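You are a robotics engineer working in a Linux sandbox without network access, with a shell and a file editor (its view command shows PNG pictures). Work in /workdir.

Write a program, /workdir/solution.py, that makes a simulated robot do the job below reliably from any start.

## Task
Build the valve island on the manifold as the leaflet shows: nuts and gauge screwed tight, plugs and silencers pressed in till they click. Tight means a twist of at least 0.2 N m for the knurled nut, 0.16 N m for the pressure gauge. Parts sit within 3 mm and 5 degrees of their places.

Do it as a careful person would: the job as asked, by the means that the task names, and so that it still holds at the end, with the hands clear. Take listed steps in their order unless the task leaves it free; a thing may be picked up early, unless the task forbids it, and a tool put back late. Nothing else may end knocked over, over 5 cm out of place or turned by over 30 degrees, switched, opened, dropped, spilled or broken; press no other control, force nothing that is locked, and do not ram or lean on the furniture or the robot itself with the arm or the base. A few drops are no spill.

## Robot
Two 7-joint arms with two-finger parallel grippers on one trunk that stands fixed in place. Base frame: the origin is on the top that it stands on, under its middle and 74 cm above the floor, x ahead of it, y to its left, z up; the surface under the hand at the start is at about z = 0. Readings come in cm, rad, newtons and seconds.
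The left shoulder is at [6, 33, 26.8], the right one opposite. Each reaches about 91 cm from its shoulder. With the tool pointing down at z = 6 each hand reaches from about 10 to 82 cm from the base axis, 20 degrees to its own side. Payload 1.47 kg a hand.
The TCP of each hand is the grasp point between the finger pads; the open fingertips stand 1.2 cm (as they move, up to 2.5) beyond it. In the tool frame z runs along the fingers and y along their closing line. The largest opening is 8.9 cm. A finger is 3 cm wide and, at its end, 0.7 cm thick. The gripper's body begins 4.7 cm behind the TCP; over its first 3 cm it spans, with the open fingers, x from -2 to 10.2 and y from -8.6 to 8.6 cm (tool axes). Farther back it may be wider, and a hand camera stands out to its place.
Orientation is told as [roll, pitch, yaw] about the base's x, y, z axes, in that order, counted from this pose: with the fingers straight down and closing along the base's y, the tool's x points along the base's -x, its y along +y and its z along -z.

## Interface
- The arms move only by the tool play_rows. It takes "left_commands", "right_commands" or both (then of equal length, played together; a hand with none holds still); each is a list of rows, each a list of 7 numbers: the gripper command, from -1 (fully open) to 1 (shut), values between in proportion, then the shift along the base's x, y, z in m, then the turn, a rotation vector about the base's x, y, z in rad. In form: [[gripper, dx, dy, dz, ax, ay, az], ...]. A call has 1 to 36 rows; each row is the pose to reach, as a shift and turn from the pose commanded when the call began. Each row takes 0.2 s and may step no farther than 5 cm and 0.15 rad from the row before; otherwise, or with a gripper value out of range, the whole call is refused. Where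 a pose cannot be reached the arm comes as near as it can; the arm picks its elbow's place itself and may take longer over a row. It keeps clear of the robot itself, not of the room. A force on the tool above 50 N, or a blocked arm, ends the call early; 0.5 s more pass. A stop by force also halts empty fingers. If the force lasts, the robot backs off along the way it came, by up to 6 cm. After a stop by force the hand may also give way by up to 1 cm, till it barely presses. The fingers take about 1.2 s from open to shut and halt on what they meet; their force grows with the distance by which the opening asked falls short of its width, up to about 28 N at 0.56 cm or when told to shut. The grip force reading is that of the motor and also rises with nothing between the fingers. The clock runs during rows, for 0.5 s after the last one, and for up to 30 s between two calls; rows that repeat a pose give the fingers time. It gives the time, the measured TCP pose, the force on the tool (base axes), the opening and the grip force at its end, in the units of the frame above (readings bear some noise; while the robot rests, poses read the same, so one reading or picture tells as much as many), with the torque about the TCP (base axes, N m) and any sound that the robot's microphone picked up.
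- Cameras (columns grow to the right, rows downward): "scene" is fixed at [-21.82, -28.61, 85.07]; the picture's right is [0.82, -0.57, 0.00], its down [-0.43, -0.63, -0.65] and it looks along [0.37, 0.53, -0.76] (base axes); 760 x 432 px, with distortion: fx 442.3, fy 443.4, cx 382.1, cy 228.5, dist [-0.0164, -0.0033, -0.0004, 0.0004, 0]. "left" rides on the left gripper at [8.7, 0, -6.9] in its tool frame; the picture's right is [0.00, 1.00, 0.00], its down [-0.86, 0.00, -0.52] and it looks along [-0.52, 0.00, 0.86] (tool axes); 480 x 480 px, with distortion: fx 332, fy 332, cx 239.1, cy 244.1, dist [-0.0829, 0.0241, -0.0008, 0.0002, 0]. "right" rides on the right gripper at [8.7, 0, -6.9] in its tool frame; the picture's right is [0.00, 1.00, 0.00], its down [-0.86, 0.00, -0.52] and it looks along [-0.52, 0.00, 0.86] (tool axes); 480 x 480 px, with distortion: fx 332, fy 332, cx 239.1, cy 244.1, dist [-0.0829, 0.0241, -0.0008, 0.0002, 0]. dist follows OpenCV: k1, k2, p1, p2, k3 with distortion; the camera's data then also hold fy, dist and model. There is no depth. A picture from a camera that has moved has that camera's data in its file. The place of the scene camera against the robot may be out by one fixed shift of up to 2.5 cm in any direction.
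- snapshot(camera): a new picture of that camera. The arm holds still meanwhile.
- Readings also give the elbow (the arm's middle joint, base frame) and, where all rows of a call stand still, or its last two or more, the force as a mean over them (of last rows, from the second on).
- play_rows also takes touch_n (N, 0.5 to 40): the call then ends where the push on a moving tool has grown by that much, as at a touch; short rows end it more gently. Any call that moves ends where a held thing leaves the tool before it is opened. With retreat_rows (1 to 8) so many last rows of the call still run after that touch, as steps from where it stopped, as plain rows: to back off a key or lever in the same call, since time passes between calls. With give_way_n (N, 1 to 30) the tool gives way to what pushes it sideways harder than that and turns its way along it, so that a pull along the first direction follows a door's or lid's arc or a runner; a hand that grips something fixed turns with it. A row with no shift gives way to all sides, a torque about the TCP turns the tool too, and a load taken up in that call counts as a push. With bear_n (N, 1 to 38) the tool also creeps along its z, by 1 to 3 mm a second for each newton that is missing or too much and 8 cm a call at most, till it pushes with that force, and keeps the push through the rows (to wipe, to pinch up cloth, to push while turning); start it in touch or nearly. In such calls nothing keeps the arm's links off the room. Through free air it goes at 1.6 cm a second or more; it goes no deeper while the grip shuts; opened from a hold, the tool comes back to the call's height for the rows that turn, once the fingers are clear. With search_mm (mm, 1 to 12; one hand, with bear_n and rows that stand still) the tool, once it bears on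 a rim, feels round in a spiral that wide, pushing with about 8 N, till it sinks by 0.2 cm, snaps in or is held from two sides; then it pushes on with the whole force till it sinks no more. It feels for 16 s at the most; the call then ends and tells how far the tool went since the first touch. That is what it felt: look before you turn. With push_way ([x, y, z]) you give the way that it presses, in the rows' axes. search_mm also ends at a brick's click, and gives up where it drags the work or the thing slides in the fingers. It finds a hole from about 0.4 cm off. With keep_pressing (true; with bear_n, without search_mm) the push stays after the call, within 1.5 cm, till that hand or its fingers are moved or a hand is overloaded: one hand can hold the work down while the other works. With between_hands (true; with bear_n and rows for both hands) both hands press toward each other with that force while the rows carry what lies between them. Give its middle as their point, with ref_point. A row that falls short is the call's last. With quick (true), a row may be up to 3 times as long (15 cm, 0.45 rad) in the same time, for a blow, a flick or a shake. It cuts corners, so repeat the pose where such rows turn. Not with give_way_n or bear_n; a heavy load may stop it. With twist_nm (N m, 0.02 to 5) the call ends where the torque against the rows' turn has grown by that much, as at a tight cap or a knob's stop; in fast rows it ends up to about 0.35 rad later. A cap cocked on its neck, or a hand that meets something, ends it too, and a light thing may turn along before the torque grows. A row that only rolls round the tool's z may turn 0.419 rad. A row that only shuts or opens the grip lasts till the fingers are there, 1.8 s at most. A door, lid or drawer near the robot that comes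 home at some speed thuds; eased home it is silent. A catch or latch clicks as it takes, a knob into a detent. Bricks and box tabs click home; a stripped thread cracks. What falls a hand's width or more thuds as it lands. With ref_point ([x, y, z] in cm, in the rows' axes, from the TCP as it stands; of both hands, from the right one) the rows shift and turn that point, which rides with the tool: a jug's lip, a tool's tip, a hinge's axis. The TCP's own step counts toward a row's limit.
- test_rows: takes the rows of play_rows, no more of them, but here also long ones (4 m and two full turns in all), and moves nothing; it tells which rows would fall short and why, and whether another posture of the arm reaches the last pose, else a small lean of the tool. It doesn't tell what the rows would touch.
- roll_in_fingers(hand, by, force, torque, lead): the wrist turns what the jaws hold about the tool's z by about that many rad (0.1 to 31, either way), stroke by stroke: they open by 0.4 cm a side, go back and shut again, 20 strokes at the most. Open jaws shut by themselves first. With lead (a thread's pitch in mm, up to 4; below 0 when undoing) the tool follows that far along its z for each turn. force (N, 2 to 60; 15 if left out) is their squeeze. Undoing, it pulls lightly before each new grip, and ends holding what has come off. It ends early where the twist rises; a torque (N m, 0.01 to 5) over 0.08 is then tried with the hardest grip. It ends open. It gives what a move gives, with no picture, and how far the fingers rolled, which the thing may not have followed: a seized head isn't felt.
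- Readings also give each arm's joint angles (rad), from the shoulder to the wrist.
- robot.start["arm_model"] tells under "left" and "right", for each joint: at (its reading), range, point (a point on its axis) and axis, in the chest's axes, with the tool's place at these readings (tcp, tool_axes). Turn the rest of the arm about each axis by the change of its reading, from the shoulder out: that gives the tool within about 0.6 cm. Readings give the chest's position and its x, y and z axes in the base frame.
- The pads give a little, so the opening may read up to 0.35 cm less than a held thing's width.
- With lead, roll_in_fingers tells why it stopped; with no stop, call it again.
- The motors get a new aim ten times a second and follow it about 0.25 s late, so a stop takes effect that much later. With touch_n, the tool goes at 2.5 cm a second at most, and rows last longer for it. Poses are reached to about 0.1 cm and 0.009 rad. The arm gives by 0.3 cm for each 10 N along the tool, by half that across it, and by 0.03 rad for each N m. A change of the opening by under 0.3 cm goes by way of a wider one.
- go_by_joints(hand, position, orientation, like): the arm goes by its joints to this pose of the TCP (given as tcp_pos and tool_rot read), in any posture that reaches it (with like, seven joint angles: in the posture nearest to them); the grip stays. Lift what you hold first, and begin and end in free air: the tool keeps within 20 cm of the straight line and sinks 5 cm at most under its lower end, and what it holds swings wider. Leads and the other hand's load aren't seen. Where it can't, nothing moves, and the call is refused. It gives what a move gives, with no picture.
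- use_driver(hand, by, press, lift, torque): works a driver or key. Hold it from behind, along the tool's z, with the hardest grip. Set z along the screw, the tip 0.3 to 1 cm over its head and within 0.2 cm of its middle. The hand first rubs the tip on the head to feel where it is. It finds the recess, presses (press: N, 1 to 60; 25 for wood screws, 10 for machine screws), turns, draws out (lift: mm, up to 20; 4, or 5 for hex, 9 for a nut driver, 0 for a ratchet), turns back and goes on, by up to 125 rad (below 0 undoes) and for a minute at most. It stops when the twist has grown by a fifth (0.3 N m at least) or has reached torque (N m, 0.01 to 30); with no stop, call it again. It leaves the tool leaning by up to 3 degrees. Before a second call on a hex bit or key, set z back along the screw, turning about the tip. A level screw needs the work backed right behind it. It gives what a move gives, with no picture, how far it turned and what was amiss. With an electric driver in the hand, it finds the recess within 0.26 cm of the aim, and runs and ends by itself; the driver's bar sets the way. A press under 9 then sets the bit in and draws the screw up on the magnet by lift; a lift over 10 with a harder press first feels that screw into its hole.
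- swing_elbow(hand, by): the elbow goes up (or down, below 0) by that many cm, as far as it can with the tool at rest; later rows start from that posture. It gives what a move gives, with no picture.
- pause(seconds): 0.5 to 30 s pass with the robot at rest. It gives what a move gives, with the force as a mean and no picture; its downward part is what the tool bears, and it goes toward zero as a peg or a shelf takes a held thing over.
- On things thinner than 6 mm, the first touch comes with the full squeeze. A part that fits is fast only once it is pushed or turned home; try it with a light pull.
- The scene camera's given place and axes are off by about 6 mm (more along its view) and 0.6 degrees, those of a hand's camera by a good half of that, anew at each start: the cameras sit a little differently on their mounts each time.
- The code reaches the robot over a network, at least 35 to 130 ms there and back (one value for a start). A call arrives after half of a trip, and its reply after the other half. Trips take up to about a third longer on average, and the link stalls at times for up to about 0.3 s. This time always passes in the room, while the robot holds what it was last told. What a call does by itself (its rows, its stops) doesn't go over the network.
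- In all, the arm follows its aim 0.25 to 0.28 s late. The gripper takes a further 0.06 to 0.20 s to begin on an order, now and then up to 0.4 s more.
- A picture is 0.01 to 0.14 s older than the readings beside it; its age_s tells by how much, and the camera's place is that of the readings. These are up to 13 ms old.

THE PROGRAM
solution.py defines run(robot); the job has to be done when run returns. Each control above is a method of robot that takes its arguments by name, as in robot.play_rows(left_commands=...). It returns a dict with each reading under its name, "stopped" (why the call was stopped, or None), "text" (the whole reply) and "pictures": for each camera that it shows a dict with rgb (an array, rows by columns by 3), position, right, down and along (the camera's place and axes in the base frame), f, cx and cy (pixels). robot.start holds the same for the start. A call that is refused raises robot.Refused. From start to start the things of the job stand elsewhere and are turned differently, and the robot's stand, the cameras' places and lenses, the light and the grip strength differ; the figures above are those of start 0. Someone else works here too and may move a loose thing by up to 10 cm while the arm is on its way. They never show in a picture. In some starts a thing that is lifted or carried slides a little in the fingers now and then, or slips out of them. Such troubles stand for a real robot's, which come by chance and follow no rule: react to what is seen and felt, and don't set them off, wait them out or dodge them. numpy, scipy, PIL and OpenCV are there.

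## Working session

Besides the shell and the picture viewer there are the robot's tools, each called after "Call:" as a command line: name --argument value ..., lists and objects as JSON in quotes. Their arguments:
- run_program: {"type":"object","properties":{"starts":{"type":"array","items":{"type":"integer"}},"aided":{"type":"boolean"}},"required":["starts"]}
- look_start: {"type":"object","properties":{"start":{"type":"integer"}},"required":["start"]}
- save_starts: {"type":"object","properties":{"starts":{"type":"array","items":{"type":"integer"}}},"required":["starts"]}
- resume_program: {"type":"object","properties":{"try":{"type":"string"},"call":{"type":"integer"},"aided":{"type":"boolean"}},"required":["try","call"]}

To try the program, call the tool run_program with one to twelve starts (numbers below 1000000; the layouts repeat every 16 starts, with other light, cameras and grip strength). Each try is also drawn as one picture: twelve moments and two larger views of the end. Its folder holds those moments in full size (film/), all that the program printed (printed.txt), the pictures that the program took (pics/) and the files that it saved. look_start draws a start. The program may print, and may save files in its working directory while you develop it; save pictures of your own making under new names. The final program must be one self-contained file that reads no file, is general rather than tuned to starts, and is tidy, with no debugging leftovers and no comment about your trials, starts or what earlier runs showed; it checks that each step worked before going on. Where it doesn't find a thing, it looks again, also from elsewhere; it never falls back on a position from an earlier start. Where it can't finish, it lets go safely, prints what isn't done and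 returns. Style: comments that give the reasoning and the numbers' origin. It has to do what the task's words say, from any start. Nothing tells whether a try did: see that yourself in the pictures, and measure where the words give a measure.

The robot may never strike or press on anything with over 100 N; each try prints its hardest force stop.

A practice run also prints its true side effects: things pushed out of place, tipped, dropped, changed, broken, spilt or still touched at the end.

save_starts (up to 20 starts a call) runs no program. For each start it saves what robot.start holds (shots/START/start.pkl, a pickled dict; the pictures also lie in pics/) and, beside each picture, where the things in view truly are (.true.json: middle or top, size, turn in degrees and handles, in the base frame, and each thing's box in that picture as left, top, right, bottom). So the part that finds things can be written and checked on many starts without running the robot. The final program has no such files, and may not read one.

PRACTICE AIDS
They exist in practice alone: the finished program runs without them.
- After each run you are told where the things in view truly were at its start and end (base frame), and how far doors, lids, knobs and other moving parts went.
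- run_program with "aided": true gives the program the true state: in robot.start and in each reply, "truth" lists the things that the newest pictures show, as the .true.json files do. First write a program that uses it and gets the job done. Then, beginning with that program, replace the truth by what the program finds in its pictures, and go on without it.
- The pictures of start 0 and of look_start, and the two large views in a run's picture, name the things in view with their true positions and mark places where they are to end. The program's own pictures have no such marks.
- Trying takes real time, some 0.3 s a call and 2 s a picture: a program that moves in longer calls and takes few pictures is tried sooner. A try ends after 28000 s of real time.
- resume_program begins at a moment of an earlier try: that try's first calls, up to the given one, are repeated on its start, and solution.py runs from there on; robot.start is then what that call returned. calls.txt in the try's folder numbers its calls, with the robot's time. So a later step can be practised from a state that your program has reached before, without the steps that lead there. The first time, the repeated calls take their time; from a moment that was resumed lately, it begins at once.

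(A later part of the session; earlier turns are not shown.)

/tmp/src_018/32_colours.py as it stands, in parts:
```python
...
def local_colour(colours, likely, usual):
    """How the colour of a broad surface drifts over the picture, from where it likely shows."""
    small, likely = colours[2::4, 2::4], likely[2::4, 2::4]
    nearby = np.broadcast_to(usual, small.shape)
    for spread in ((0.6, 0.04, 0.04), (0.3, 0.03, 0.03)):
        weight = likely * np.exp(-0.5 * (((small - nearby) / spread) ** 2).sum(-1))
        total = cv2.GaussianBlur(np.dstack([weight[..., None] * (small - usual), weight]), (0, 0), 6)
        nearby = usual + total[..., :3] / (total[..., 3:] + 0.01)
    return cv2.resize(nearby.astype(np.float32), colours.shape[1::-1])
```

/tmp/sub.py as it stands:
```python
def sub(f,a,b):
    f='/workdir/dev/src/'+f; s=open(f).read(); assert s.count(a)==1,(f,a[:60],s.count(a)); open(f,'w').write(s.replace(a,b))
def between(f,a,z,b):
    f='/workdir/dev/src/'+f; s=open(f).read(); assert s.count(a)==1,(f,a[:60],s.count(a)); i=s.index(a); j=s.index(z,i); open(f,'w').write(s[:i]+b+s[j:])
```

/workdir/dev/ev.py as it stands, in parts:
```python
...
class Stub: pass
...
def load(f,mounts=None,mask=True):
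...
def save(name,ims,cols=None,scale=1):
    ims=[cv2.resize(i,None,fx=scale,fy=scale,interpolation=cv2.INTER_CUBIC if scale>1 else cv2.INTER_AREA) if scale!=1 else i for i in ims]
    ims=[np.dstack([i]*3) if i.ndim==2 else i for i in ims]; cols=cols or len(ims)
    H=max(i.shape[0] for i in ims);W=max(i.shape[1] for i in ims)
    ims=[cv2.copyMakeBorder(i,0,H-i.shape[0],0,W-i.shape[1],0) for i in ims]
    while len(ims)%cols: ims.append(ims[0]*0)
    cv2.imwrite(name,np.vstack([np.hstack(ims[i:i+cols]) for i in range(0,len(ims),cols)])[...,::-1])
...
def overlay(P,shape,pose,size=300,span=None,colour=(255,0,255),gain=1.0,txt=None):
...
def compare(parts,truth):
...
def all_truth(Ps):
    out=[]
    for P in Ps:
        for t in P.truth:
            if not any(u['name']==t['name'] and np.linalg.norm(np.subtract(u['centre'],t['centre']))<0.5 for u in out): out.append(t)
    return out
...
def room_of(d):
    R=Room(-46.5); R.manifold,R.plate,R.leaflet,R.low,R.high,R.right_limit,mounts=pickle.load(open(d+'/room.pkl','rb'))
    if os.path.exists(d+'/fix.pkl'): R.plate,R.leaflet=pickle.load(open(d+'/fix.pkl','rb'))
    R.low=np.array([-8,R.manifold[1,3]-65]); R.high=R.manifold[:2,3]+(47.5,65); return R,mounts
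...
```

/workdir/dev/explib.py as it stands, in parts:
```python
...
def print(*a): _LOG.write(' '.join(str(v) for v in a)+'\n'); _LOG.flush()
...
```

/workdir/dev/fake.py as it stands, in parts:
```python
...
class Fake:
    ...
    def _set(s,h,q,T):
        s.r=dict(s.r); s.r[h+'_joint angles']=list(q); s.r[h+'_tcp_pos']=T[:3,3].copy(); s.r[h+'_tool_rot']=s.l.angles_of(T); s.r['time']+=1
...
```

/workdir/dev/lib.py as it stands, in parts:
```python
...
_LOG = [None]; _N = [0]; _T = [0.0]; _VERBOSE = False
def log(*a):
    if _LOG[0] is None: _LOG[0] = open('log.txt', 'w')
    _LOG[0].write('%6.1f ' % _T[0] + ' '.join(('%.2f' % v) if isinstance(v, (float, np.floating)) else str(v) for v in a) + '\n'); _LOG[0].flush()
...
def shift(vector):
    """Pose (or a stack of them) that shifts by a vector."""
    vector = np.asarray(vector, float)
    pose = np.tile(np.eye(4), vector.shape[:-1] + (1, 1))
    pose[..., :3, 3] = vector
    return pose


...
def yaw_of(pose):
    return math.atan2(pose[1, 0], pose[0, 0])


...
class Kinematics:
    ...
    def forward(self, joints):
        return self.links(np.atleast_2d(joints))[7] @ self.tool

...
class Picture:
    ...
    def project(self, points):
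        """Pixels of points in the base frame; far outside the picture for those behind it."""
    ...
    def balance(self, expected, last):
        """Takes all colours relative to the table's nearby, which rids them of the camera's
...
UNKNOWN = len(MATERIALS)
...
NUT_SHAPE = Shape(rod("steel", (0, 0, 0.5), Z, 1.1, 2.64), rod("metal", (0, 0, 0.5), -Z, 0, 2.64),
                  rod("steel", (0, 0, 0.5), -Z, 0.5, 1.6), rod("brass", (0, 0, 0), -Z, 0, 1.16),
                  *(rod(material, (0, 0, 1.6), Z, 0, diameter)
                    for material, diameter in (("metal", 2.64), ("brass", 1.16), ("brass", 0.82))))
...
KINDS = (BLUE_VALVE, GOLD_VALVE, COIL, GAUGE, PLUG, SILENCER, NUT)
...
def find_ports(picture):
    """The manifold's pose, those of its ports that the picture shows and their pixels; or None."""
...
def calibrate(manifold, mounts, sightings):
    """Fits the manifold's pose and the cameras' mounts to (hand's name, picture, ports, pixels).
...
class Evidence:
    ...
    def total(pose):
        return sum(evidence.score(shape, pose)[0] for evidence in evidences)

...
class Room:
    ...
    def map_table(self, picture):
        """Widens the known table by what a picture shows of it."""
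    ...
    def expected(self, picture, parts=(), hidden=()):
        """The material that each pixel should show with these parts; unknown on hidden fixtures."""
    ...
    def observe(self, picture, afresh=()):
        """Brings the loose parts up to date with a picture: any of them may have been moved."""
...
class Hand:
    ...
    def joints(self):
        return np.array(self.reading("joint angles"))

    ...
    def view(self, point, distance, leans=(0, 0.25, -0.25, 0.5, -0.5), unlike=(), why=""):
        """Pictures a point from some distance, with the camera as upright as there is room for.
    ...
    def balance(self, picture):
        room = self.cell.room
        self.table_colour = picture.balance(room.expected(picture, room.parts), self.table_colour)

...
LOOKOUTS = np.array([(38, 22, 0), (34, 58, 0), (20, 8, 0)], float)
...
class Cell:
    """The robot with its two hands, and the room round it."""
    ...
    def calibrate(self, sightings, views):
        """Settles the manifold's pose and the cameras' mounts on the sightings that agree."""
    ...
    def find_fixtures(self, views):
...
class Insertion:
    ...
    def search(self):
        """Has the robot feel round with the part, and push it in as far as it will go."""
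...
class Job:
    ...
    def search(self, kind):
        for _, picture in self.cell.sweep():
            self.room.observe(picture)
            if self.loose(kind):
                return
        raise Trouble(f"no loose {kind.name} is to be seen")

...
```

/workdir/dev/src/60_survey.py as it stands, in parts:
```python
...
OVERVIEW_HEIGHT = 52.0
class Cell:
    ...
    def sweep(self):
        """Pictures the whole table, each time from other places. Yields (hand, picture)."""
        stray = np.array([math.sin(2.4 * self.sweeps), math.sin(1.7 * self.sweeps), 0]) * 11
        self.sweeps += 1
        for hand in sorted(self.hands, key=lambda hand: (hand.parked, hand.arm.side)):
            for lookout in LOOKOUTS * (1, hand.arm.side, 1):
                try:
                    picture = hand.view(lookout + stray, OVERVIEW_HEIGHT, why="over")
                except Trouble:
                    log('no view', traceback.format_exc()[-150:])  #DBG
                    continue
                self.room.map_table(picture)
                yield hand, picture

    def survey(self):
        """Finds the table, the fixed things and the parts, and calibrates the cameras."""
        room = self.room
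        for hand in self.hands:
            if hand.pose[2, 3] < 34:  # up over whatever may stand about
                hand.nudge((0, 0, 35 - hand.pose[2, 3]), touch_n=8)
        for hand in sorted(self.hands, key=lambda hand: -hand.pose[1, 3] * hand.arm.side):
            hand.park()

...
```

```bash
cd /workdir && export OMP_NUM_THREADS=1 OPENBLAS_NUM_THREADS=1 && cat > /tmp/k4.py <<'EOF'
# replay of the survey's seeing on saved pictures
import sys; sys.path.insert(0,'/workdir/dev')
from ev import *
from multiprocessing import Pool
import io
def work(d):
    cv2.setNumThreads(1); lib._LOG[0]=io.StringIO(); t=time.time()
    st=pickle.load(open(d+'/start.pkl','rb')); F=Stub(); F.start=st; c=Cell(F); R=c.room; H={h.name:h for h in c.hands}
    fs=[f for f in sorted(glob.glob(d+'/p[0-9]*.pkl'))]
    n=0
    while 'over' in fs[n] and n<6: n+=1
    over=fs[:n]; cal=[f for f in fs if 'cal' in f]; views=[]; sight=[]
    m0={h.name:h.mount for h in c.hands}
    for f in over:
        P=load(f,m0); h=H[P.hand]; h.balance(P); R.map_table(P); views.append((h,P)); found=find_ports(P)
        if found is not None: sight.append((found[0],(h.name,P,*found[1:])))
    if not sight: return d[-2:]+' no ports'
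    c.calibrate(sight,views); c.find_fixtures(views)
    if R.leaflet is None or R.plate is None: return d[-2:]+' NO FIXTURE '+str([l for l in lib._LOG[0].getvalue().split('\n') if 'fixture' in l])[:300]
    if os.path.exists(d+'/room.pkl'):
        r=pickle.load(open(d+'/room.pkl','rb')); R.manifold=r[0]
        for h in c.hands: h.mount=r[6][h.name]
        for h,P in views: P.pose=P.tool@h.mount
    for f in cal:
        P=load(f,{h.name:h.mount for h in c.hands}); H[P.hand].balance(P); views.append((H[P.hand],P))
    c.find_fixtures(views)
    for h,P in views: log('pic',os.path.basename(P.f)); h.balance(P); R.observe(P)
    Ps=[P for _,P in views]; L=lib._LOG[0].getvalue(); open('/tmp/obs%s.txt'%d.split('start')[1],'w').write(L)
    cc=[x for x in compare(R.parts,[t for t in all_truth(Ps)]) if not (x.startswith('extra') and x.split()[1] in('silencer','gauge') and x.endswith('t0'))]
    sup=[l.split()[3] for l in L.split('\n') if 'fixture support' in l]
    return '%s %.0fs leaf %s %.2f sup %s %s %s'%(d.split('start')[1],time.time()-t,R.leaflet[:2,3]-R.manifold[:2,3],yaw_of(R.leaflet),sup,[sum(p.kind is k for p in R.parts) for k in KINDS],cc)
if __name__=='__main__':
    D=sorted(sum([glob.glob('/workdir/runs/'+a) for a in sys.argv[1:]],[]))
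    print('\n'.join(Pool(2).map(work,D,1)))
EOF
time python /tmp/k4.py '02[03]_start*' | cut -c1-330
```

```text
44 26s leaf [23.5   2.56] -0.17 sup ['0.56', '0.88'] [2, 2, 4, 1, 4, 2, 4] []
45 26s leaf [24.2  -3.37] -0.02 sup ['0.45', '0.51'] [2, 2, 5, 1, 4, 2, 4] ['extra coil [49.96 10.43  1.38] t0']
46 25s leaf [23.82  6.6 ] -0.17 sup ['0.64', '0.48'] [2, 2, 4, 1, 4, 2, 4] []
47 24s leaf [23.56 -4.35] -0.17 sup ['0.43', '0.88'] [2, 2, 5, 1, 4, 2, 4] ['BAD gold valve as gold valve e[-0.11 -0.57 -0.1 ] dyaw -180 tilt 0/0', 'extra gauge [ 41.28 -41.88   2.1 ] t90', 'extra coil [  5.02 -78.47   1.38] t0']
48 23s leaf [22.6  -3.09] 0.04 sup ['0.46', '0.67'] [2, 1, 4, 1, 4, 2, 4] ['MISS gold valve [13.2, 71.2, 1.8]']
49 24s leaf [19.4  -3.72] 0.09 sup ['0.55', '0.83'] [2, 2, 4, 1, 4, 2, 4] []
50 23s leaf [22.8  -2.64] -0.02 sup ['0.57', '0.90'] [2, 2, 4, 1, 4, 2, 4] []
51 25s leaf [24.46 -8.69] 0.13 sup ['0.56', '0.64'] [2, 2, 4, 1, 4, 2, 4] []
52 24s leaf [24.02 -4.15] 0.14 sup ['0.71', '0.92'] [2, 2, 4, 1, 4, 2, 4] []
53 29s leaf [23.35 -6.24] -0.21 sup ['0.66', '0.57'] [2, 2, 4, 1, 4, 2, 4] ['BAD plug as plug e[ 0.51 -0.24  0.49] dyaw 179 tilt 0/36']
54 21s leaf [ 21.92 -10.98] -0.01 sup ['0.57', '0.87'] [2, 2, 4, 0, 3, 2, 4] ['MISS plug [42.2, -49.2, 1.6]']
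55 19s leaf [ 23.57 -10.15] -0.00 sup ['0.74', '0.77'] [2, 2, 4, 1, 1, 2, 4] ['MISS plug [42.5, -50.4, 1.6]', 'MISS plug [32.8, -58.7, 1.8]', 'MISS plug [15.1, -49.0, 1.6]', 'extra gauge [ 16.24 -29.89   2.1 ] t90']
56 22s leaf [ 21.67 -10.35] 0.13 sup ['0.71', '0.84'] [2, 2, 5, 1, 4, 2, 4] ['BAD coil as coil e[ 0.03 -0.03 -0.02] dyaw -1 tilt 180/0', 'extra coil [ -0.4  -66.59   1.38] t0']
59 19s leaf [24.74 -0.88] 0.13 sup ['0.65', '0.94'] [2, 2, 4, 1, 1, 2, 3] ['MISS plug [43.0, -50.1, 1.6]', 'MISS plug [45.9, -57.2, 1.6]', 'MISS nut [24.3, -57.1, 2.8]', 'MISS plug [16.9, -49.7, 1.6]']
63 28s leaf [23.36 -4.37] -0.16 sup ['0.56', '0.97'] [2, 2, 5, 1, 4, 1, 4] ['extra gauge [ 41.29 -41.71   2.1 ] t90', 'extra coil [55.02 13.16  1.38] t0']
65 NO FIXTURE ['   0.0    fixture support 0.00 total 0.00 [array([0., 0.]), array([0., 0.]), array([0., 0.]), array([0., 0.]), array([0., 0.]), array([0., 0.])]', '   0.0    fixture support 0.91 total 354.06 [array([3.53, 0.66]), array([3.32, 1.  ]), array([1.37, 0.  ]), array([0., 0.]), array([0., 0.]), array([0
66 25s leaf [22.81 -2.93] -0.02 sup ['0.58', '0.87'] [2, 2, 6, 1, 4, 2, 4] ['extra coil [  5.26 -66.63   1.38] t0', 'extra coil [59.08 14.56  1.38] t0']
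real	3m16.061s
user	6m20.251s
sys	0m3.994s
```

```bash
cd /workdir && export OMP_NUM_THREADS=1 OPENBLAS_NUM_THREADS=1 && cat > /tmp/k1.py <<'EOF'
import sys; sys.path.insert(0,'/workdir/dev')
from ev import *
ims=[]
for d in sys.argv[1:]:
    d=glob.glob('/workdir/runs/'+d)[0]
    R,m=room_of(d); r=pickle.load(open(d+'/room.pkl','rb')); print(r[3],r[4],r[5]); R.low,R.high=r[3],r[4]
    for f in sorted(glob.glob(d+'/p00[0-5]*.pkl')):
        P=load(f,m)
        if P.hand=='right':
            e=R.expected(P); im=P.rgb.copy(); im[(e==UNKNOWN)|(P.clear==0)]//=2; ims.append(im)
save('/tmp/a.png',ims,3,0.9)
EOF
rm -f /tmp/a.png; python /tmp/k1.py 023_start59 020_start55; grep -E "no view" runs/023_start59/log.txt runs/020_start55/log.txt
```

```text
[ -8. -45.] [74. 49.] -60.4010359486218
[ -8. -47.] [73. 54.] -59.71923062758546
runs/023_start59/log.txt:  19.8 no view ise Trouble(f"the {self.name} arm took another posture than the one asked")
runs/020_start55/log.txt:  23.5 no view ise Trouble(f"the {self.name} arm took another posture than the one asked")
```

View /tmp/a.png

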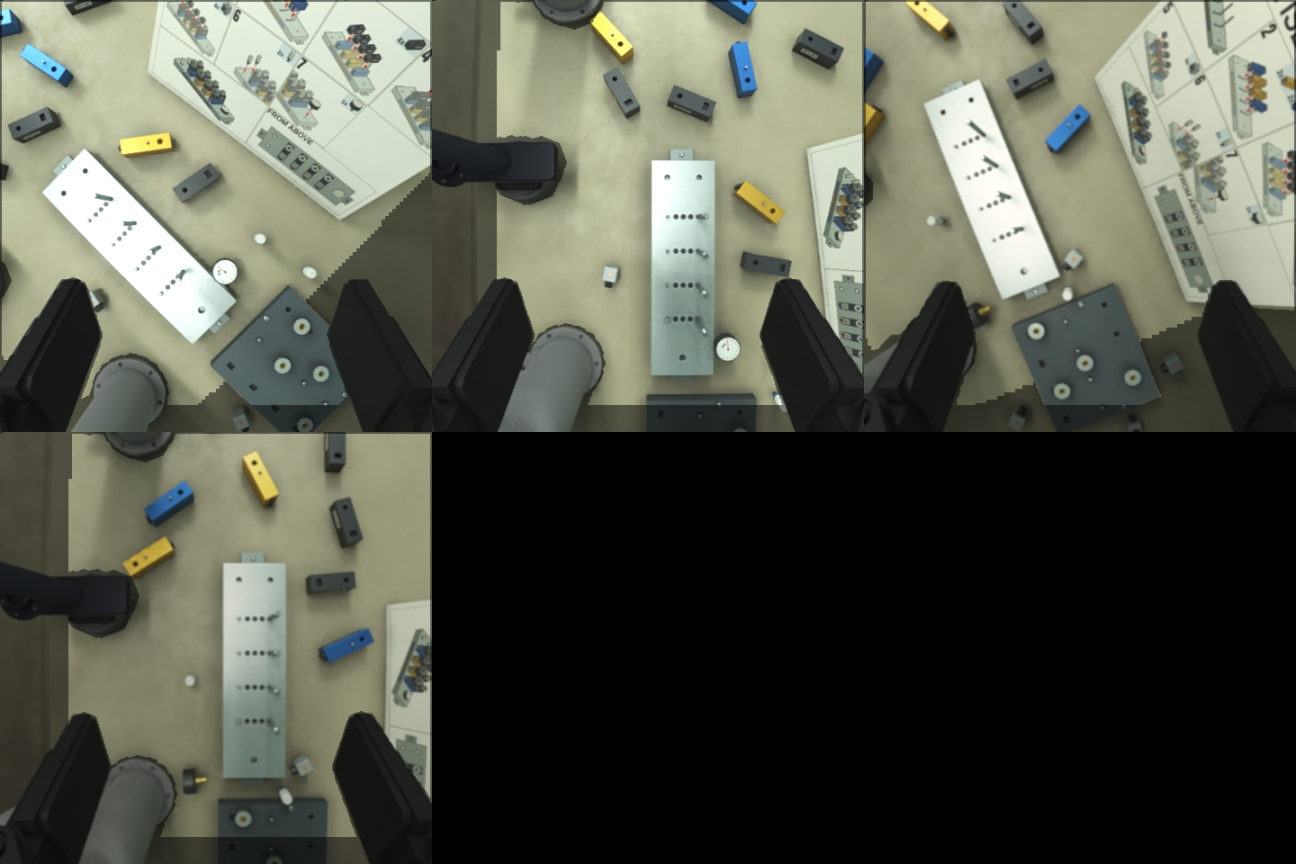

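```bash
cd /workdir && sed -n 1,32p runs/023_start59/log.txt | cut -c1-200; grep -c "another posture" runs/02[0-3]*/log.txt | grep -v ":0"; cat dev/src/20_arm*
```

```text
   2.3      l rows2 {'touch_n': 8} [38.43, -7.49, 35.03] err [0.01 0.1  0.03] F [0.2, -0.7, -0.4] Tz -0.02 op 8.88 0.00 q3,7 0.09 -2.24  
   4.5      r rows2 {'touch_n': 8} [39.73, -52.53, 35.02] err [-0.06  0.19  0.02] F [0.8, 0.7, -0.7] Tz 0.01 op 8.90 0.00 q3,7 0.45 2.48  
   8.2      r go dq 0.02 [33.19, -40.66, 40.32] err [ 0.06 -0.    0.05] F [-0.4, -0.1, -0.2] Tz -0.01 op 8.90 0.00 q3,7 -0.24 -0.01  
  10.2      l go dq 0.06 [46.03, 30.7, 39.54] err [-0.02  0.03 -0.04] F [0.9, -0.2, 0.2] Tz -0.02 op 8.88 0.10 q3,7 -0.28 -1.13  
  12.5      l go dq 0.03 [27.13, 53.99, 35.99] err [-0.05 -0.03 -0.03] F [-0.4, -0.7, 0.6] Tz 0.03 op 8.88 0.00 q3,7 -0.73 -0.01  
  14.4      r go dq 0.01 [35.2, -24.75, 41.64] err [-0.06 -0.01  0.07] F [0.1, 0.1, 0.4] Tz 0.00 op 8.90 0.10 q3,7 0.01 -0.82  
  14.4    picture 0 right over
  14.4    ports (9, '[ 25.86 -15.89  -0.  ] yaw 0.0 tilt 0.0')
  19.8      r go dq 2.34 [24.0, -48.02, 39.33] err [-0.07  0.06  0.01] F [0.1, 0.1, 0.5] Tz -0.02 op 8.90 0.10 q3,7 0.15 2.35  
  19.8 no view ise Trouble(f"the {self.name} arm took another posture than the one asked")
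<run_path>.Trouble: the right arm took another posture than the one asked

  22.7      r go dq 0.02 [38.32, -43.73, 67.89] err [-0.01  0.03 -0.01] F [0.8, 1.1, 0.4] Tz -0.02 op 8.90 0.10 q3,7 0.08 0.66  
  26.1      r go dq 0.01 [20.08, -11.86, 41.57] err [ 0.08  0.01 -0.  ] F [-0.2, 0.6, -0.8] Tz -0.05 op 8.90 0.10 q3,7 -0.01 -0.98  
  26.1    picture 1 right over
  26.1    ports (12, '[ 26.05 -16.    -0.  ] yaw 0.1 tilt 0.0')
  29.3      r go dq 0.02 [33.11, -40.57, 40.21] err [-0.02  0.09 -0.06] F [1.2, 0.5, 0.4] Tz -0.01 op 8.90 0.10 q3,7 -0.24 -0.01  
  31.2      l go dq 0.01 [35.24, 24.61, 41.52] err [-0.02 -0.05 -0.02] F [0.4, 0.1, 0.3] Tz 0.02 op 8.88 0.10 q3,7 0.01 -0.82  
  31.2    picture 2 left over
  31.2    ports (6, '[ 26.51 -15.83  -0.  ] yaw -0.0 tilt 0.0')
  33.6      l go dq 0.01 [31.33, 55.34, 41.55] err [-0.01  0.08  0.01] F [1.2, -1.0, 0.0] Tz 0.01 op 8.88 0.00 q3,7 0.00 0.10  
  33.6    picture 3 left over
  33.6    ports None
  36.8      l go dq 0.03 [21.42, 11.54, 41.58] err [ 0.01 -0.01  0.04] F [0.3, 0.5, -0.2] Tz 0.02 op 8.88 0.00 q3,7 -0.01 -1.46  
  36.8    picture 4 left over
  36.8    ports (12, '[ 26.41 -16.57  -0.  ] yaw -0.0 tilt 0.0')
  36.8 calibrated 4 of 4 [ 25.97 -16.05  -0.  ] yaw -0.1 tilt 0.0 misfit 0.07 [array([ 8.73,  0.14, -6.86]), array([ 7.99, -0.16, -6.71])]
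  36.8    fixture support 0.65 total 587.33 [array([3.35, 0.45]), array([2.63, 0.1 ]), array([2.87, 0.16]), array([0., 0.]), array([3.21, 0.04])]
  36.8 leaflet [ 50.77 -16.89   0.  ] yaw 7.3 tilt 0.0
  36.8    fixture support 0.94 total 88.63 [array([3.57, 0.25]), array([3.15, 0.12]), array([0., 0.]), array([0., 0.]), array([2.47, 0.05])]
  36.8 plate [ 29.44 -49.5    0.  ] yaw 179.7 tilt 0.0
  41.2      l go dq 0.04 [27.69, -10.71, 21.37] err [-0.01 -0.02 -0.06] F [-1.3, -0.4, -0.1] Tz -0.03 op 8.88 0.00 q3,7 0.04 -1.48  
runs/020_start54/log.txt:2
runs/020_start55/log.txt:2
runs/022_start51/log.txt:1
runs/022_start55/log.txt:2
runs/023_start59/log.txt:2
# --------------------------------------------------------------------------------------
# The robot's shape and kinematics. Sizes not given with the task are measured off pictures.
# --------------------------------------------------------------------------------------
FULL_OPENING = 8.9

# Capsules round the right arm's links with all joints at 0, from the arm's foot:
# (joints before the link, one end, other end, radius). The left arm is its mirror image.
LINKS = (
    (0, (0, 0, 0), (0, 0, 15), 5.2), (1, (0, 0, 15), (0, 0, 26.7), 5.0),
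    (2, (0, 0, 26.7), (0, 7.5, 26.7), 5.0), (2, (0, 7.5, 26.7), (0, 7.5, 38), 5.0),
    (2, (0, 7.5, 38), (0, 0, 38), 5.0), (2, (0, 0, 38), (0, 0, 45), 4.8),
    (3, (0, 0, 45), (0, 0, 50), 4.6), (3, (0, 0, 50), (5.25, 0, 56), 4.6),
    (4, (5.25, 0, 56), (5.25, -7.5, 56), 4.6), (4, (5.25, -7.5, 56), (-2.5, -7.5, 63), 4.6),
    (4, (-2.5, -7.5, 63), (-2.5, 0, 63), 4.6), (4, (-2.5, 0, 63), (-2.5, 0, 74), 4.6),
    (5, (-2.5, 0, 74), (-2.5, -6, 82), 3.8), (5, (-2.5, -6, 82), (-2.5, -6, 90.3), 3.8),
    (6, (-2.5, -6, 90.3), (-2.5, 2, 90.3), 4.5), (6, (-2.5, 1, 90.3), (-10.1, 0, 90), 4.5),
    (6, (-10.1, 0, 88.5), (-10.1, 0, 97), 4.5), (7, (-10.1, 0, 97), (-10.1, 0, 102), 4.2),
)
ROBOT_GAP = 1.2  # the robot itself stops about 1 cm short of its own body

# Foot, neck, bracket and pole of the mast between the arms, and the arms' foot plates and cables.
FIXED_BODY = [
    Solid.between((-5, -5, 0), (5, 5, 4), 0.9, cylinder=True),
    Solid.between((-3.6, -3.6, 4), (3.6, 3.6, 8.5), 0.9, cylinder=True),
    Solid.between((-11, -2.8, 8.4), (7.4, 2.8, 10.7), 0.5),
    Solid.capsule((-0.3, 0, 10.6), (-21, 0, 80), 1.7 + ROBOT_GAP),
] + [solid for y in (-33, 33) for solid in (
    Solid.between((-0.4, y - 6.4, 0), (12.4, y + 6.4, 1.0), 0.6, cylinder=True),
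    Solid.between((-5, y - 3, 0), (2, y + 3, 5), ROBOT_GAP))]
# The arms' columns stay where they are, whatever the joints do.
COLUMNS = [Solid.between((x - radius, y - radius, 0), (x + radius, y + radius, top), 1.05, cylinder=True)
           for x, radius, top in ((7.7, 5.9, 8.1), (7.1, 4.8, 26.7)) for y in (-33, 33)]
# What the robot itself keeps a hand away from, as though its fingers stood wide open.
GUARDED = COLUMNS + FIXED_BODY[:2]

MAST_BALLS = np.vstack([
    balls_along((0, 0, 1), (0, 0, 3), 5.0), balls_along((0, 0, 4), (0, 0, 8), 3.8),
    balls_along((-10, 0, 9.5), (5, 0, 9.5), 3.3), balls_along((-0.3, 0, 10.6), (-21, 0, 80), 2.4)])
FOOT_BALLS = np.array([(6 + 4.6 * math.cos(a), y + 4.6 * math.sin(a), 0.5, 2.0)
                       for a in np.arange(16) * math.pi / 8 for y in (-33, 33)]
                      + [(x, y, 3, 3.0) for x in (-3, 0) for y in (-33, 33)])


def fingertip(opening):
    """How far the fingertips stand beyond the TCP: they swing on 5.5 cm links."""
    return math.sqrt(5.5 ** 2 - (opening / 2 - 0.82) ** 2) - 2.98


@functools.lru_cache(maxsize=None)
def hand_balls(opening):
    """Balls that fill the gripper and its camera, in the tool's frame."""
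    tip, pad = fingertip(opening), opening / 2
    hinge = (0, min(pad + 4.4, 7.9), tip - 7.1)
    finger = np.vstack([
        balls_along((-1.15, pad + 0.35, tip - 0.35), (1.15, pad + 0.35, tip - 0.35), 0.38),
        *(balls_along((x, pad + 0.35, tip - 0.8), (x, pad + 0.35, tip - 3.6), 0.42)
          for x in (-1.15, 1.15)),
        balls_along((0, pad + 0.7, tip - 1.5), (0, pad + 0.9, tip - 4.2), 0.85),
        balls_along((0, pad + 1.6, tip - 4.9), hinge, 0.85),
        balls_along(hinge, (0, 4, -8.5), 1.0),
        [(0, 2.6, -7.4, 2.7), (0, 1.5, -10.5, 3.8), (0, 1.5, -14, 3.8), (-4, 1, -9.9, 2.0)]])
    middle = [(0, 0, -7.4, 2.7), (8.9, 0, -8.2, 2.2), (6, 0, -10.3, 1.5), (0, 5, -16.5, 1.6)]
    return np.vstack([finger, finger * (1, -1, 1, 1), middle])


# A few large balls round the same gripper do for keeping it off the robot's own arms.
HAND_HULL = np.array([(0, 0, -1, 3.5), (0, 4.5, -5.5, 3.2), (0, -4.5, -5.5, 3.2), (0, 0, -10, 5.4),
                      (8.9, 0, -8.2, 3.2)])

# Ways of holding the arm, in order of preference: (third joint, wrist turned over). With the
# third joint at 0 the arm lies in one upright plane, which takes the least room.
POSTURES = ((0.0, False), (0.6, False), (-0.6, False), (0.5, True), (-0.5, True),
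            (1.0, False), (-1.0, False), (1.0, True), (-1.0, True))


class Kinematics:
    """One arm's joints and links, for whole stacks of poses at a time."""

    def __init__(self, start, name):
        model = start["arm_model"][name]
        chest = frame(*start["chest axes"], start["chest position"])
        self.limits = np.array(model["range"]) + (0.06, -0.06)
        self.points = apply(chest, model["point"])
        self.axes = unit(np.array(model["axis"]) @ chest[:3, :3].T)
        tool = chest @ frame(*model["tool_axes"], model["tcp"])
        tool[:3, :3] = Rotation.from_matrix(tool[:3, :3]).as_matrix()

        # The model is given at the present readings: turn it back to all joints at 0.
        back = self.links(-np.array([model["at"]]))[:, 0]
        self.axes = np.array([pose[:3, :3] @ axis for pose, axis in zip(back, self.axes)])
        self.points = np.array([apply(pose, point) for pose, point in zip(back, self.points)])
        self.tool = back[7] @ tool
        self.foot = self.points[0] * (1, 1, 0)
        self.side = np.sign(self.foot[1])
        mirror = (1, -self.side, 1)
        self.capsules = [(link, self.foot + np.multiply(a, mirror),
                          self.foot + np.multiply(b, mirror), radius)
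                         for link, a, b, radius in LINKS]
        balls = [(link, ball) for link, a, b, radius in self.capsules
                 for ball in balls_along(a, b, radius)]
        balls += [(8, (*apply(self.tool, ball[:3]), ball[3])) for ball in HAND_HULL]
        self.ball_link = np.array([link for link, _ in balls])
        self.ball = np.array([ball for _, ball in balls])

    def links(self, joints):
        """For n sets of joint angles, how each of the 8 links has moved (8 x n x 4 x 4)."""
        poses = [np.tile(np.eye(4), (len(joints), 1, 1))]
        for point, axis, angle in zip(self.points, self.axes, joints.T):
            own = turn(axis, angle)
            own[:, :3, 3] = point - own[:, :3, :3] @ point
            poses.append(poses[-1] @ own)
        return np.array(poses)

    def forward(self, joints):
        return self.links(np.atleast_2d(joints))[7] @ self.tool

    def solve(self, goals, posture=POSTURES[0], seed=None):
        """Joint angles for a stack of tool poses, by damped Newton steps; and which are valid."""
        third, turned_over = posture
        if seed is None:
            wrist = apply(goals, (0, 0, -24)) - self.foot
            joints = np.tile([0, -0.2, third, 2.2, 0, 1.1, 0], (len(goals), 1))
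            joints[:, 0] = np.arctan2(wrist[:, 1], wrist[:, 0]) * self.axes[0, 2] - third
            if turned_over:
                joints[:, 4:6] = (math.copysign(2.7, -third), -1.0)
            own = inverse(self.forward(joints)) @ goals
            joints[:, 6] = np.arctan2(own[:, 1, 0] - own[:, 0, 1], own[:, 0, 0] + own[:, 1, 1])
            joints[:, 6] *= np.sign(self.axes[6] @ self.tool[:3, 2])
        else:
            joints = np.array(np.broadcast_to(seed, (len(goals), 7)))
        free = [0, 1, 3, 4, 5, 6]
        lever = 20.0  # cm per rad, to weigh turns against shifts
        open_ = np.arange(len(goals))
        for _ in range(25):
            links = self.links(joints[open_])
            tools = links[7] @ self.tool
            by, spin = difference(goals[open_], tools)
            error = np.hstack([by, lever * spin])
            axes = np.stack([links[i][:, :3, :3] @ self.axes[i] for i in free], 1)
            points = np.stack([apply(links[i], self.points[i]) for i in free], 1)
            rates = np.concatenate([np.cross(axes, tools[:, None, :3, 3] - points), lever * axes], 2)
            step = np.linalg.solve(rates @ rates.transpose(0, 2, 1) + 0.3 * np.eye(6),
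                                   rates @ error[..., None])[..., 0]
            step *= np.minimum(1, 0.5 / np.maximum(np.abs(step).max(1, keepdims=True), 1e-9))
            joints[np.ix_(open_, free)] += step
            open_ = open_[np.abs(error).max(1) > 0.005]
            if not len(open_):
                break
        middle = self.limits.mean(1)
        joints = middle + wrap(joints - middle)
        valid = ((joints > self.limits[:, 0]) & (joints < self.limits[:, 1])).all(1)
        valid &= joints[:, 3] > 0.75  # the elbow is straight at 0.4 and goes soft and slow near it
        valid[open_] = False
        return joints, valid

    def centres(self, joints):
        """Where the balls that fill the links are, for n sets of joint angles (n x m x 3)."""
        links = self.links(joints)
        return np.concatenate([apply(links[min(link, 7)], self.ball[self.ball_link == link, :3])
                               for link in range(9)], 1)

    def clearance(self, joints, solids):
        """Least distance of the links from the solids, and of the wrist and hand from the arm."""
        centres = self.centres(joints)
        radii, link = self.ball[:, 3], self.ball_link
        moving = (link >= 2) & (link <= 7)
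        least = clearance(centres[:, moving], radii[moving], solids)
        for inner, outer in ((link <= 2, link >= 6), ((link == 3) | (link == 4), link == 8)):
            apart = np.linalg.norm(centres[:, inner, None] - centres[:, None, outer], axis=-1)
            apart -= radii[inner, None] + radii[outer] + 0.3
            least = np.minimum(least, apart.min((1, 2)))
        return least

    def solids(self, joints):
        """The arm at these joint angles, as the other arm has to see it."""
        links = self.links(np.array([joints]))[:, 0]
        solids = [Solid.capsule(apply(links[link], a), apply(links[link], b), radius + ROBOT_GAP)
                  for link, a, b, radius in self.capsules]
        return solids + [Solid(links[7] @ self.tool @ shift(ball[:3]), (0, 0, 0), ball[3] + 2.5)
                         for ball in HAND_HULL]
```

```bash
cd /workdir && export OMP_NUM_THREADS=1 OPENBLAS_NUM_THREADS=1 && cat dev/fake.py; cat > /tmp/k5.py <<'EOF'
import sys; sys.path.insert(0,'/workdir/dev')
from ev import *
from fake import Fake
for d in ['023_start59','020_start54']:
    d='/workdir/runs/'+d
    st=pickle.load(open(d+'/start.pkl','rb')); F=Fake(lib,st); c=Cell(F); R=c.room
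    P=load(d+'/p000_over.pkl'); h=c.hands[P.hand=='right']
    for g in c.hands:
        q=np.array(P.d[g.name+'_joint angles']); F._set(g.name,q,g.arm.forward(q)[0]); c.reply=F.r; g.aim=g.pose; g.parked=g is not h
    h.balance(P); R.map_table(P); print(h.name,R.low,R.right_limit,h.joints)
    h.travel=lambda q: print('goal',q,h.arm.forward(q)[0][:3,3]); h.look=lambda why: None
    h.view(LOOKOUTS[1]*(1,-1,1),52)
    P=load(d+'/p001_over.pkl')
EOF
python /tmp/k5.py; grep -B3 -A3 "another posture" runs/020_start54/log.txt runs/022_start51/log.txt| cut -c1-220
```

```text
# a kinematic stand-in for the robot: no physics, blank pictures. For checking plans offline.
import pickle,numpy as np,copy
class Refused(Exception): pass
class Fake:
    Refused=Refused
    def __init__(s,lib,start):
        s.l=lib; s.start=start; s.r={k:v for k,v in start.items()}; s.K={n:lib.Kinematics(start,n) for n in('left','right')}; s.r['stopped']=None; s.r['text']=''
    def _set(s,h,q,T):
        s.r=dict(s.r); s.r[h+'_joint angles']=list(q); s.r[h+'_tcp_pos']=T[:3,3].copy(); s.r[h+'_tool_rot']=s.l.angles_of(T); s.r['time']+=1
    def go_by_joints(s,hand,position,orientation,like):
        s._set(hand,np.array(like),s.l.tool_pose(position,*orientation)); return s.r
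    def play_rows(s,**k):
        for h in('left','right'):
            if h+'_commands' in k:
                row=np.array(k[h+'_commands'][-1]); T=s.l.moved(s.l.tool_pose(s.r[h+'_tcp_pos'],*s.r[h+'_tool_rot']),row[1:4]*100,row[4:])
                q,v=s.K[h].solve(T[None],seed=np.array(s.r[h+'_joint angles'])); s._set(h,q[0],T); s.r[h+'_opening']=(1-row[0])/2*8.9
        return s.r
    def snapshot(s,camera): return {'pictures':s.start['pictures']}
right [  0. -45.] -60.4010359486218 [-0.   -0.92  0.01  2.38  0.39  1.29 -0.82]
goal [-0.54 -1.54  0.    2.78 -0.19  1.13  0.26] [ 24.07 -48.08  39.32]
right [  0. -46.] -58.252941657136006 [-0.11 -0.72 -0.02  2.24  0.51  1.48 -1.32]
goal [-0.55 -1.53  0.    2.78 -0.19  1.13  0.25] [ 24.09 -48.15  39.37]
runs/020_start54/log.txt-  10.4    picture 0 right over
runs/020_start54/log.txt-  10.4    ports (10, '[ 25.63 -11.25  -0.  ] yaw 0.4 tilt 0.0')
runs/020_start54/log.txt-  16.9      r go dq 2.32 [24.14, -48.16, 39.41] err [ 0.05 -0.01  0.04] F [0.9, 0.5, 0.0] Tz -0.01 op 8.90 0.00 q3,7 0.15 2.35  
runs/020_start54/log.txt:  16.9 no view ise Trouble(f"the {self.name} arm took another posture than the one asked")
runs/020_start54/log.txt:<run_path>.Trouble: the right arm took another posture than the one asked
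runs/020_start54/log.txt-
runs/020_start54/log.txt-  20.0      r go dq 0.01 [39.69, -49.27, 66.84] err [-0.03  0.01 -0.03] F [0.2, -0.1, 0.0] Tz -0.04 op 8.90 0.00 q3,7 0.07 0.45  
runs/020_start54/log.txt-  21.9      r go dq 0.01 [41.86, -37.61, 50.15] err [-0.02  0.05 -0.02] F [0.6, -0.3, -0.8] Tz 0.02 op 8.90 0.10 q3,7 0.04 -0.51  
--
runs/022_start51/log.txt-  53.1      l go dq 0.00 [30.04, 4.94, 33.03] err [ 0.04 -0.06  0.03] F [-0.2, -0.8, 0.1] Tz 0.04 op 8.90 0.10 q3,7 0.00 -2.28  
runs/022_start51/log.txt-  53.1 left hand would fall short: row 1, 2, 3, 4, 5, 6, 7, 8, 9, 10, 11, 12, 13, 14, 15, 16, 17, 18, 19, 20, 21, 22, 23, 24, 25, 26, 27, 28, 29, 30, 31, 32, 33, 34, 35 (row 1: the arm would meet
runs/022_start51/log.txt-  53.1 left hand would fall short: row 30, 31, 32, 33, 34, 35 (row 30: the arm would meet the robot's body; short by 0.7 cm and 0.0 rad; no clear posture reaches the last pose from here) ['stoppe
runs/022_start51/log.txt:  53.1 left hand would fall short: row 1, 2, 3, 4, 5, 6, 7, 8, 9, 10, 11, 12, 13, 14, 15, 16, 17, 18, 19, 20, 21, 22, 23, 24, 25, 26, 27, 28, 29, 30, 31, 32, 33, 34, 35 (row 1: the arm would meet
runs/022_start51/log.txt-  67.4      l go dq 0.02 [38.48, 36.95, 37.25] err [-0.02  0.08  0.03] F [-0.7, 0.4, 0.5] Tz -0.04 op 8.90 0.10 q3,7 -0.02 -1.13  
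runs/022_start51/log.txt-  69.5      l go dq 0.01 [18.61, 57.89, 40.86] err [-0.06  0.01  0.04] F [0.1, -0.1, 0.4] Tz -0.01 op 8.90 0.10 q3,7 0.01 -0.00  
```

```bash
cd /workdir && export OMP_NUM_THREADS=1 OPENBLAS_NUM_THREADS=1 && python - <<'EOF'
import sys; sys.path.insert(0,'/tmp')
from sub import *
sub('32_colours.py',"nearby = usual + total[..., :3] / (total[..., 3:] + 0.01)","nearby = usual + total[..., :3] / (total[..., 3:] + 0.1)  # a faint likeness draws little")
sub('20_arm.py',"""        valid[open_] = False
""","""        valid &= joints[:, 1] > -1.45  # go_by_joints won't lay the upper arm flat on its back
        valid[open_] = False
""")
between('60_survey.py',"                try:\n                    picture = hand.view(lookout","    def survey","""                for _ in range(2):  # a second try shuns the posture that failed
                    try:
                        picture = hand.view(lookout + stray, OVERVIEW_HEIGHT, why="over")
                    except Trouble:
                        log('no view', traceback.format_exc()[-150:])  #DBG
                        continue
                    self.room.map_table(picture)
                    yield hand, picture
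                    break

""")
EOF
python dev/build.py lib; time python /tmp/k4.py '02[03]_start*' | cut -c1-330
```

```text
/workdir/dev/lib.py 2685 lines
44 28s leaf [23.5   2.56] -0.17 sup ['0.53', '0.88'] [2, 2, 4, 1, 4, 2, 4] []
45 28s leaf [24.2  -3.38] -0.02 sup ['0.45', '0.52'] [2, 2, 6, 1, 4, 2, 4] ['extra coil [ 4.49 78.83  1.38] t0', 'extra coil [49.96 10.43  1.38] t0']
46 28s leaf [23.82  6.6 ] -0.17 sup ['0.65', '0.48'] [2, 2, 4, 1, 4, 2, 4] []
47 26s leaf [23.56 -4.35] -0.17 sup ['0.43', '0.88'] [2, 2, 5, 1, 4, 2, 4] ['BAD gold valve as gold valve e[-0.11 -0.57 -0.1 ] dyaw -180 tilt 0/0', 'extra gauge [ 41.28 -41.88   2.1 ] t90', 'extra coil [  5.02 -78.47   1.38] t0']
48 24s leaf [22.65 -2.4 ] 0.02 sup ['0.42', '0.67'] [2, 1, 4, 1, 4, 2, 4] ['MISS gold valve [13.2, 71.2, 1.8]']
49 24s leaf [19.4  -3.72] 0.09 sup ['0.55', '0.83'] [2, 2, 4, 1, 4, 2, 4] []
50 26s leaf [22.82 -2.26] -0.02 sup ['0.58', '0.90'] [2, 2, 4, 1, 4, 2, 4] []
51 26s leaf [24.46 -8.69] 0.13 sup ['0.56', '0.64'] [2, 2, 4, 1, 4, 2, 4] []
52 24s leaf [24.02 -4.15] 0.14 sup ['0.71', '0.92'] [2, 2, 5, 1, 4, 2, 4] ['extra coil [ 8.57 38.58  1.38] t0']
53 28s leaf [23.35 -6.24] -0.21 sup ['0.66', '0.57'] [2, 2, 4, 1, 4, 2, 4] []
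54 25s leaf [ 21.92 -10.98] -0.01 sup ['0.57', '0.87'] [2, 2, 4, 0, 3, 2, 4] ['MISS plug [42.2, -49.2, 1.6]']
55 25s leaf [ 23.57 -10.15] -0.00 sup ['0.74', '0.77'] [2, 2, 4, 1, 1, 2, 4] ['MISS plug [42.5, -50.4, 1.6]', 'MISS plug [32.8, -58.7, 1.8]', 'MISS plug [15.1, -49.0, 1.6]', 'extra gauge [ 16.25 -29.89   2.1 ] t90']
56 27s leaf [ 21.67 -10.35] 0.13 sup ['0.71', '0.84'] [2, 2, 5, 1, 4, 2, 4] ['BAD coil as coil e[ 0.03 -0.03 -0.02] dyaw -1 tilt 180/0', 'extra coil [ -0.4  -66.59   1.38] t0']
59 24s leaf [24.74 -0.88] 0.13 sup ['0.65', '0.94'] [2, 2, 4, 1, 1, 2, 3] ['MISS plug [43.0, -50.1, 1.6]', 'MISS plug [45.9, -57.2, 1.6]', 'MISS nut [24.3, -57.1, 2.8]', 'MISS plug [16.9, -49.7, 1.6]']
63 29s leaf [23.36 -4.37] -0.16 sup ['0.56', '0.97'] [2, 2, 5, 1, 4, 1, 4] ['extra gauge [ 41.32 -41.75   2.1 ] t90', 'extra coil [55.01 13.16  1.38] t0']
65 18s leaf [19.4  -3.74] 0.09 sup ['0.62', '0.91'] [2, 2, 4, 1, 5, 2, 4] ['extra plug [  4.08 -25.64   1.59] t0']
66 25s leaf [22.81 -2.93] -0.02 sup ['0.58', '0.87'] [2, 2, 6, 1, 4, 2, 4] ['extra coil [  5.26 -66.63   1.38] t0', 'extra coil [59.19 14.63  1.38] t0']
real	3m46.612s
user	7m7.282s
sys	0m4.164s
```

```bash
cd /workdir && export OMP_NUM_THREADS=1 OPENBLAS_NUM_THREADS=1 && cat > /tmp/k6.py <<'EOF'
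import sys,re; sys.path.insert(0,'/workdir/dev')
from ev import *
ims=[]
for s,x,y in [(45,4.49,78.83),(45,49.96,10.43),(47,5.02,-78.47),(52,8.57,38.58),(56,-0.4,-66.59),(63,55.01,13.16),(65,4.08,-25.64),(66,5.26,-66.63),(66,59.19,14.63),(48,13.2,71.2)]:
    d=glob.glob('/workdir/runs/02[03]_start%d'%s)[0]; pic=None; got=None
    for l in open('/tmp/obs%d.txt'%s):
        w=l.split()
        if len(w)>2 and w[1]=='pic': pic=w[2]
        if len(w)>2 and w[1]=='new':
            v=[float(t) for t in re.search(r'\[(.*?)\]',l).group(1).split()]
            if abs(v[0]-x)+abs(v[1]-y)<1: got=pic; print(s,pic,l.strip()[-50:])
    if got is None:
        got=[os.path.basename(f) for f in sorted(glob.glob(d+'/p00[0-5]*')) if np.abs(load(f,mask=False).project((x,y,1.5))-240).max()<235]; print(s,got); got=got[0]
    P=load(d+'/'+got); ims.append(overlay(P,NUT_SHAPE,shift((x,y,0)),240,70,txt=str(s)))
save('/tmp/a.png',ims,5)
EOF
rm -f /tmp/a.png; python /tmp/k6.py
```

```text
45 p004_over.pkl 1.38]   ] yaw -11.9 tilt 0.0 [3.2  0.67 0.38] 0.81
45 p005_over.pkl 1.38]  ] yaw -146.3 tilt 0.0 [3.1  0.56 0.5 ] 0.83
47 p001_over.pkl 1.38]  ] yaw -166.1 tilt 0.0 [3.07 0.59 0.41] 0.62
52 p003_over.pkl 1.38]   ] yaw -49.3 tilt 0.0 [3.15 0.59 0.38] 0.54
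56 p001_over.pkl 1.38]   ] yaw 169.6 tilt 0.0 [2.79 0.5  0.46] 0.47
63 p005_over.pkl 1.38]  ] yaw -147.1 tilt 0.0 [3.33 0.75 0.38] 1.12
65 p002_over.pkl 1.59]  ] yaw -157.5 tilt 0.0 [1.91 0.61 0.59] 1.41
66 p001_over.pkl 1.38]   ] yaw -12.2 tilt 0.0 [2.77 0.51 0.54] 0.72
66 p005_over.pkl 1.38]  ] yaw -148.3 tilt 0.0 [3.4  1.   0.44] 3.58
48 ['p004_over.pkl']
```

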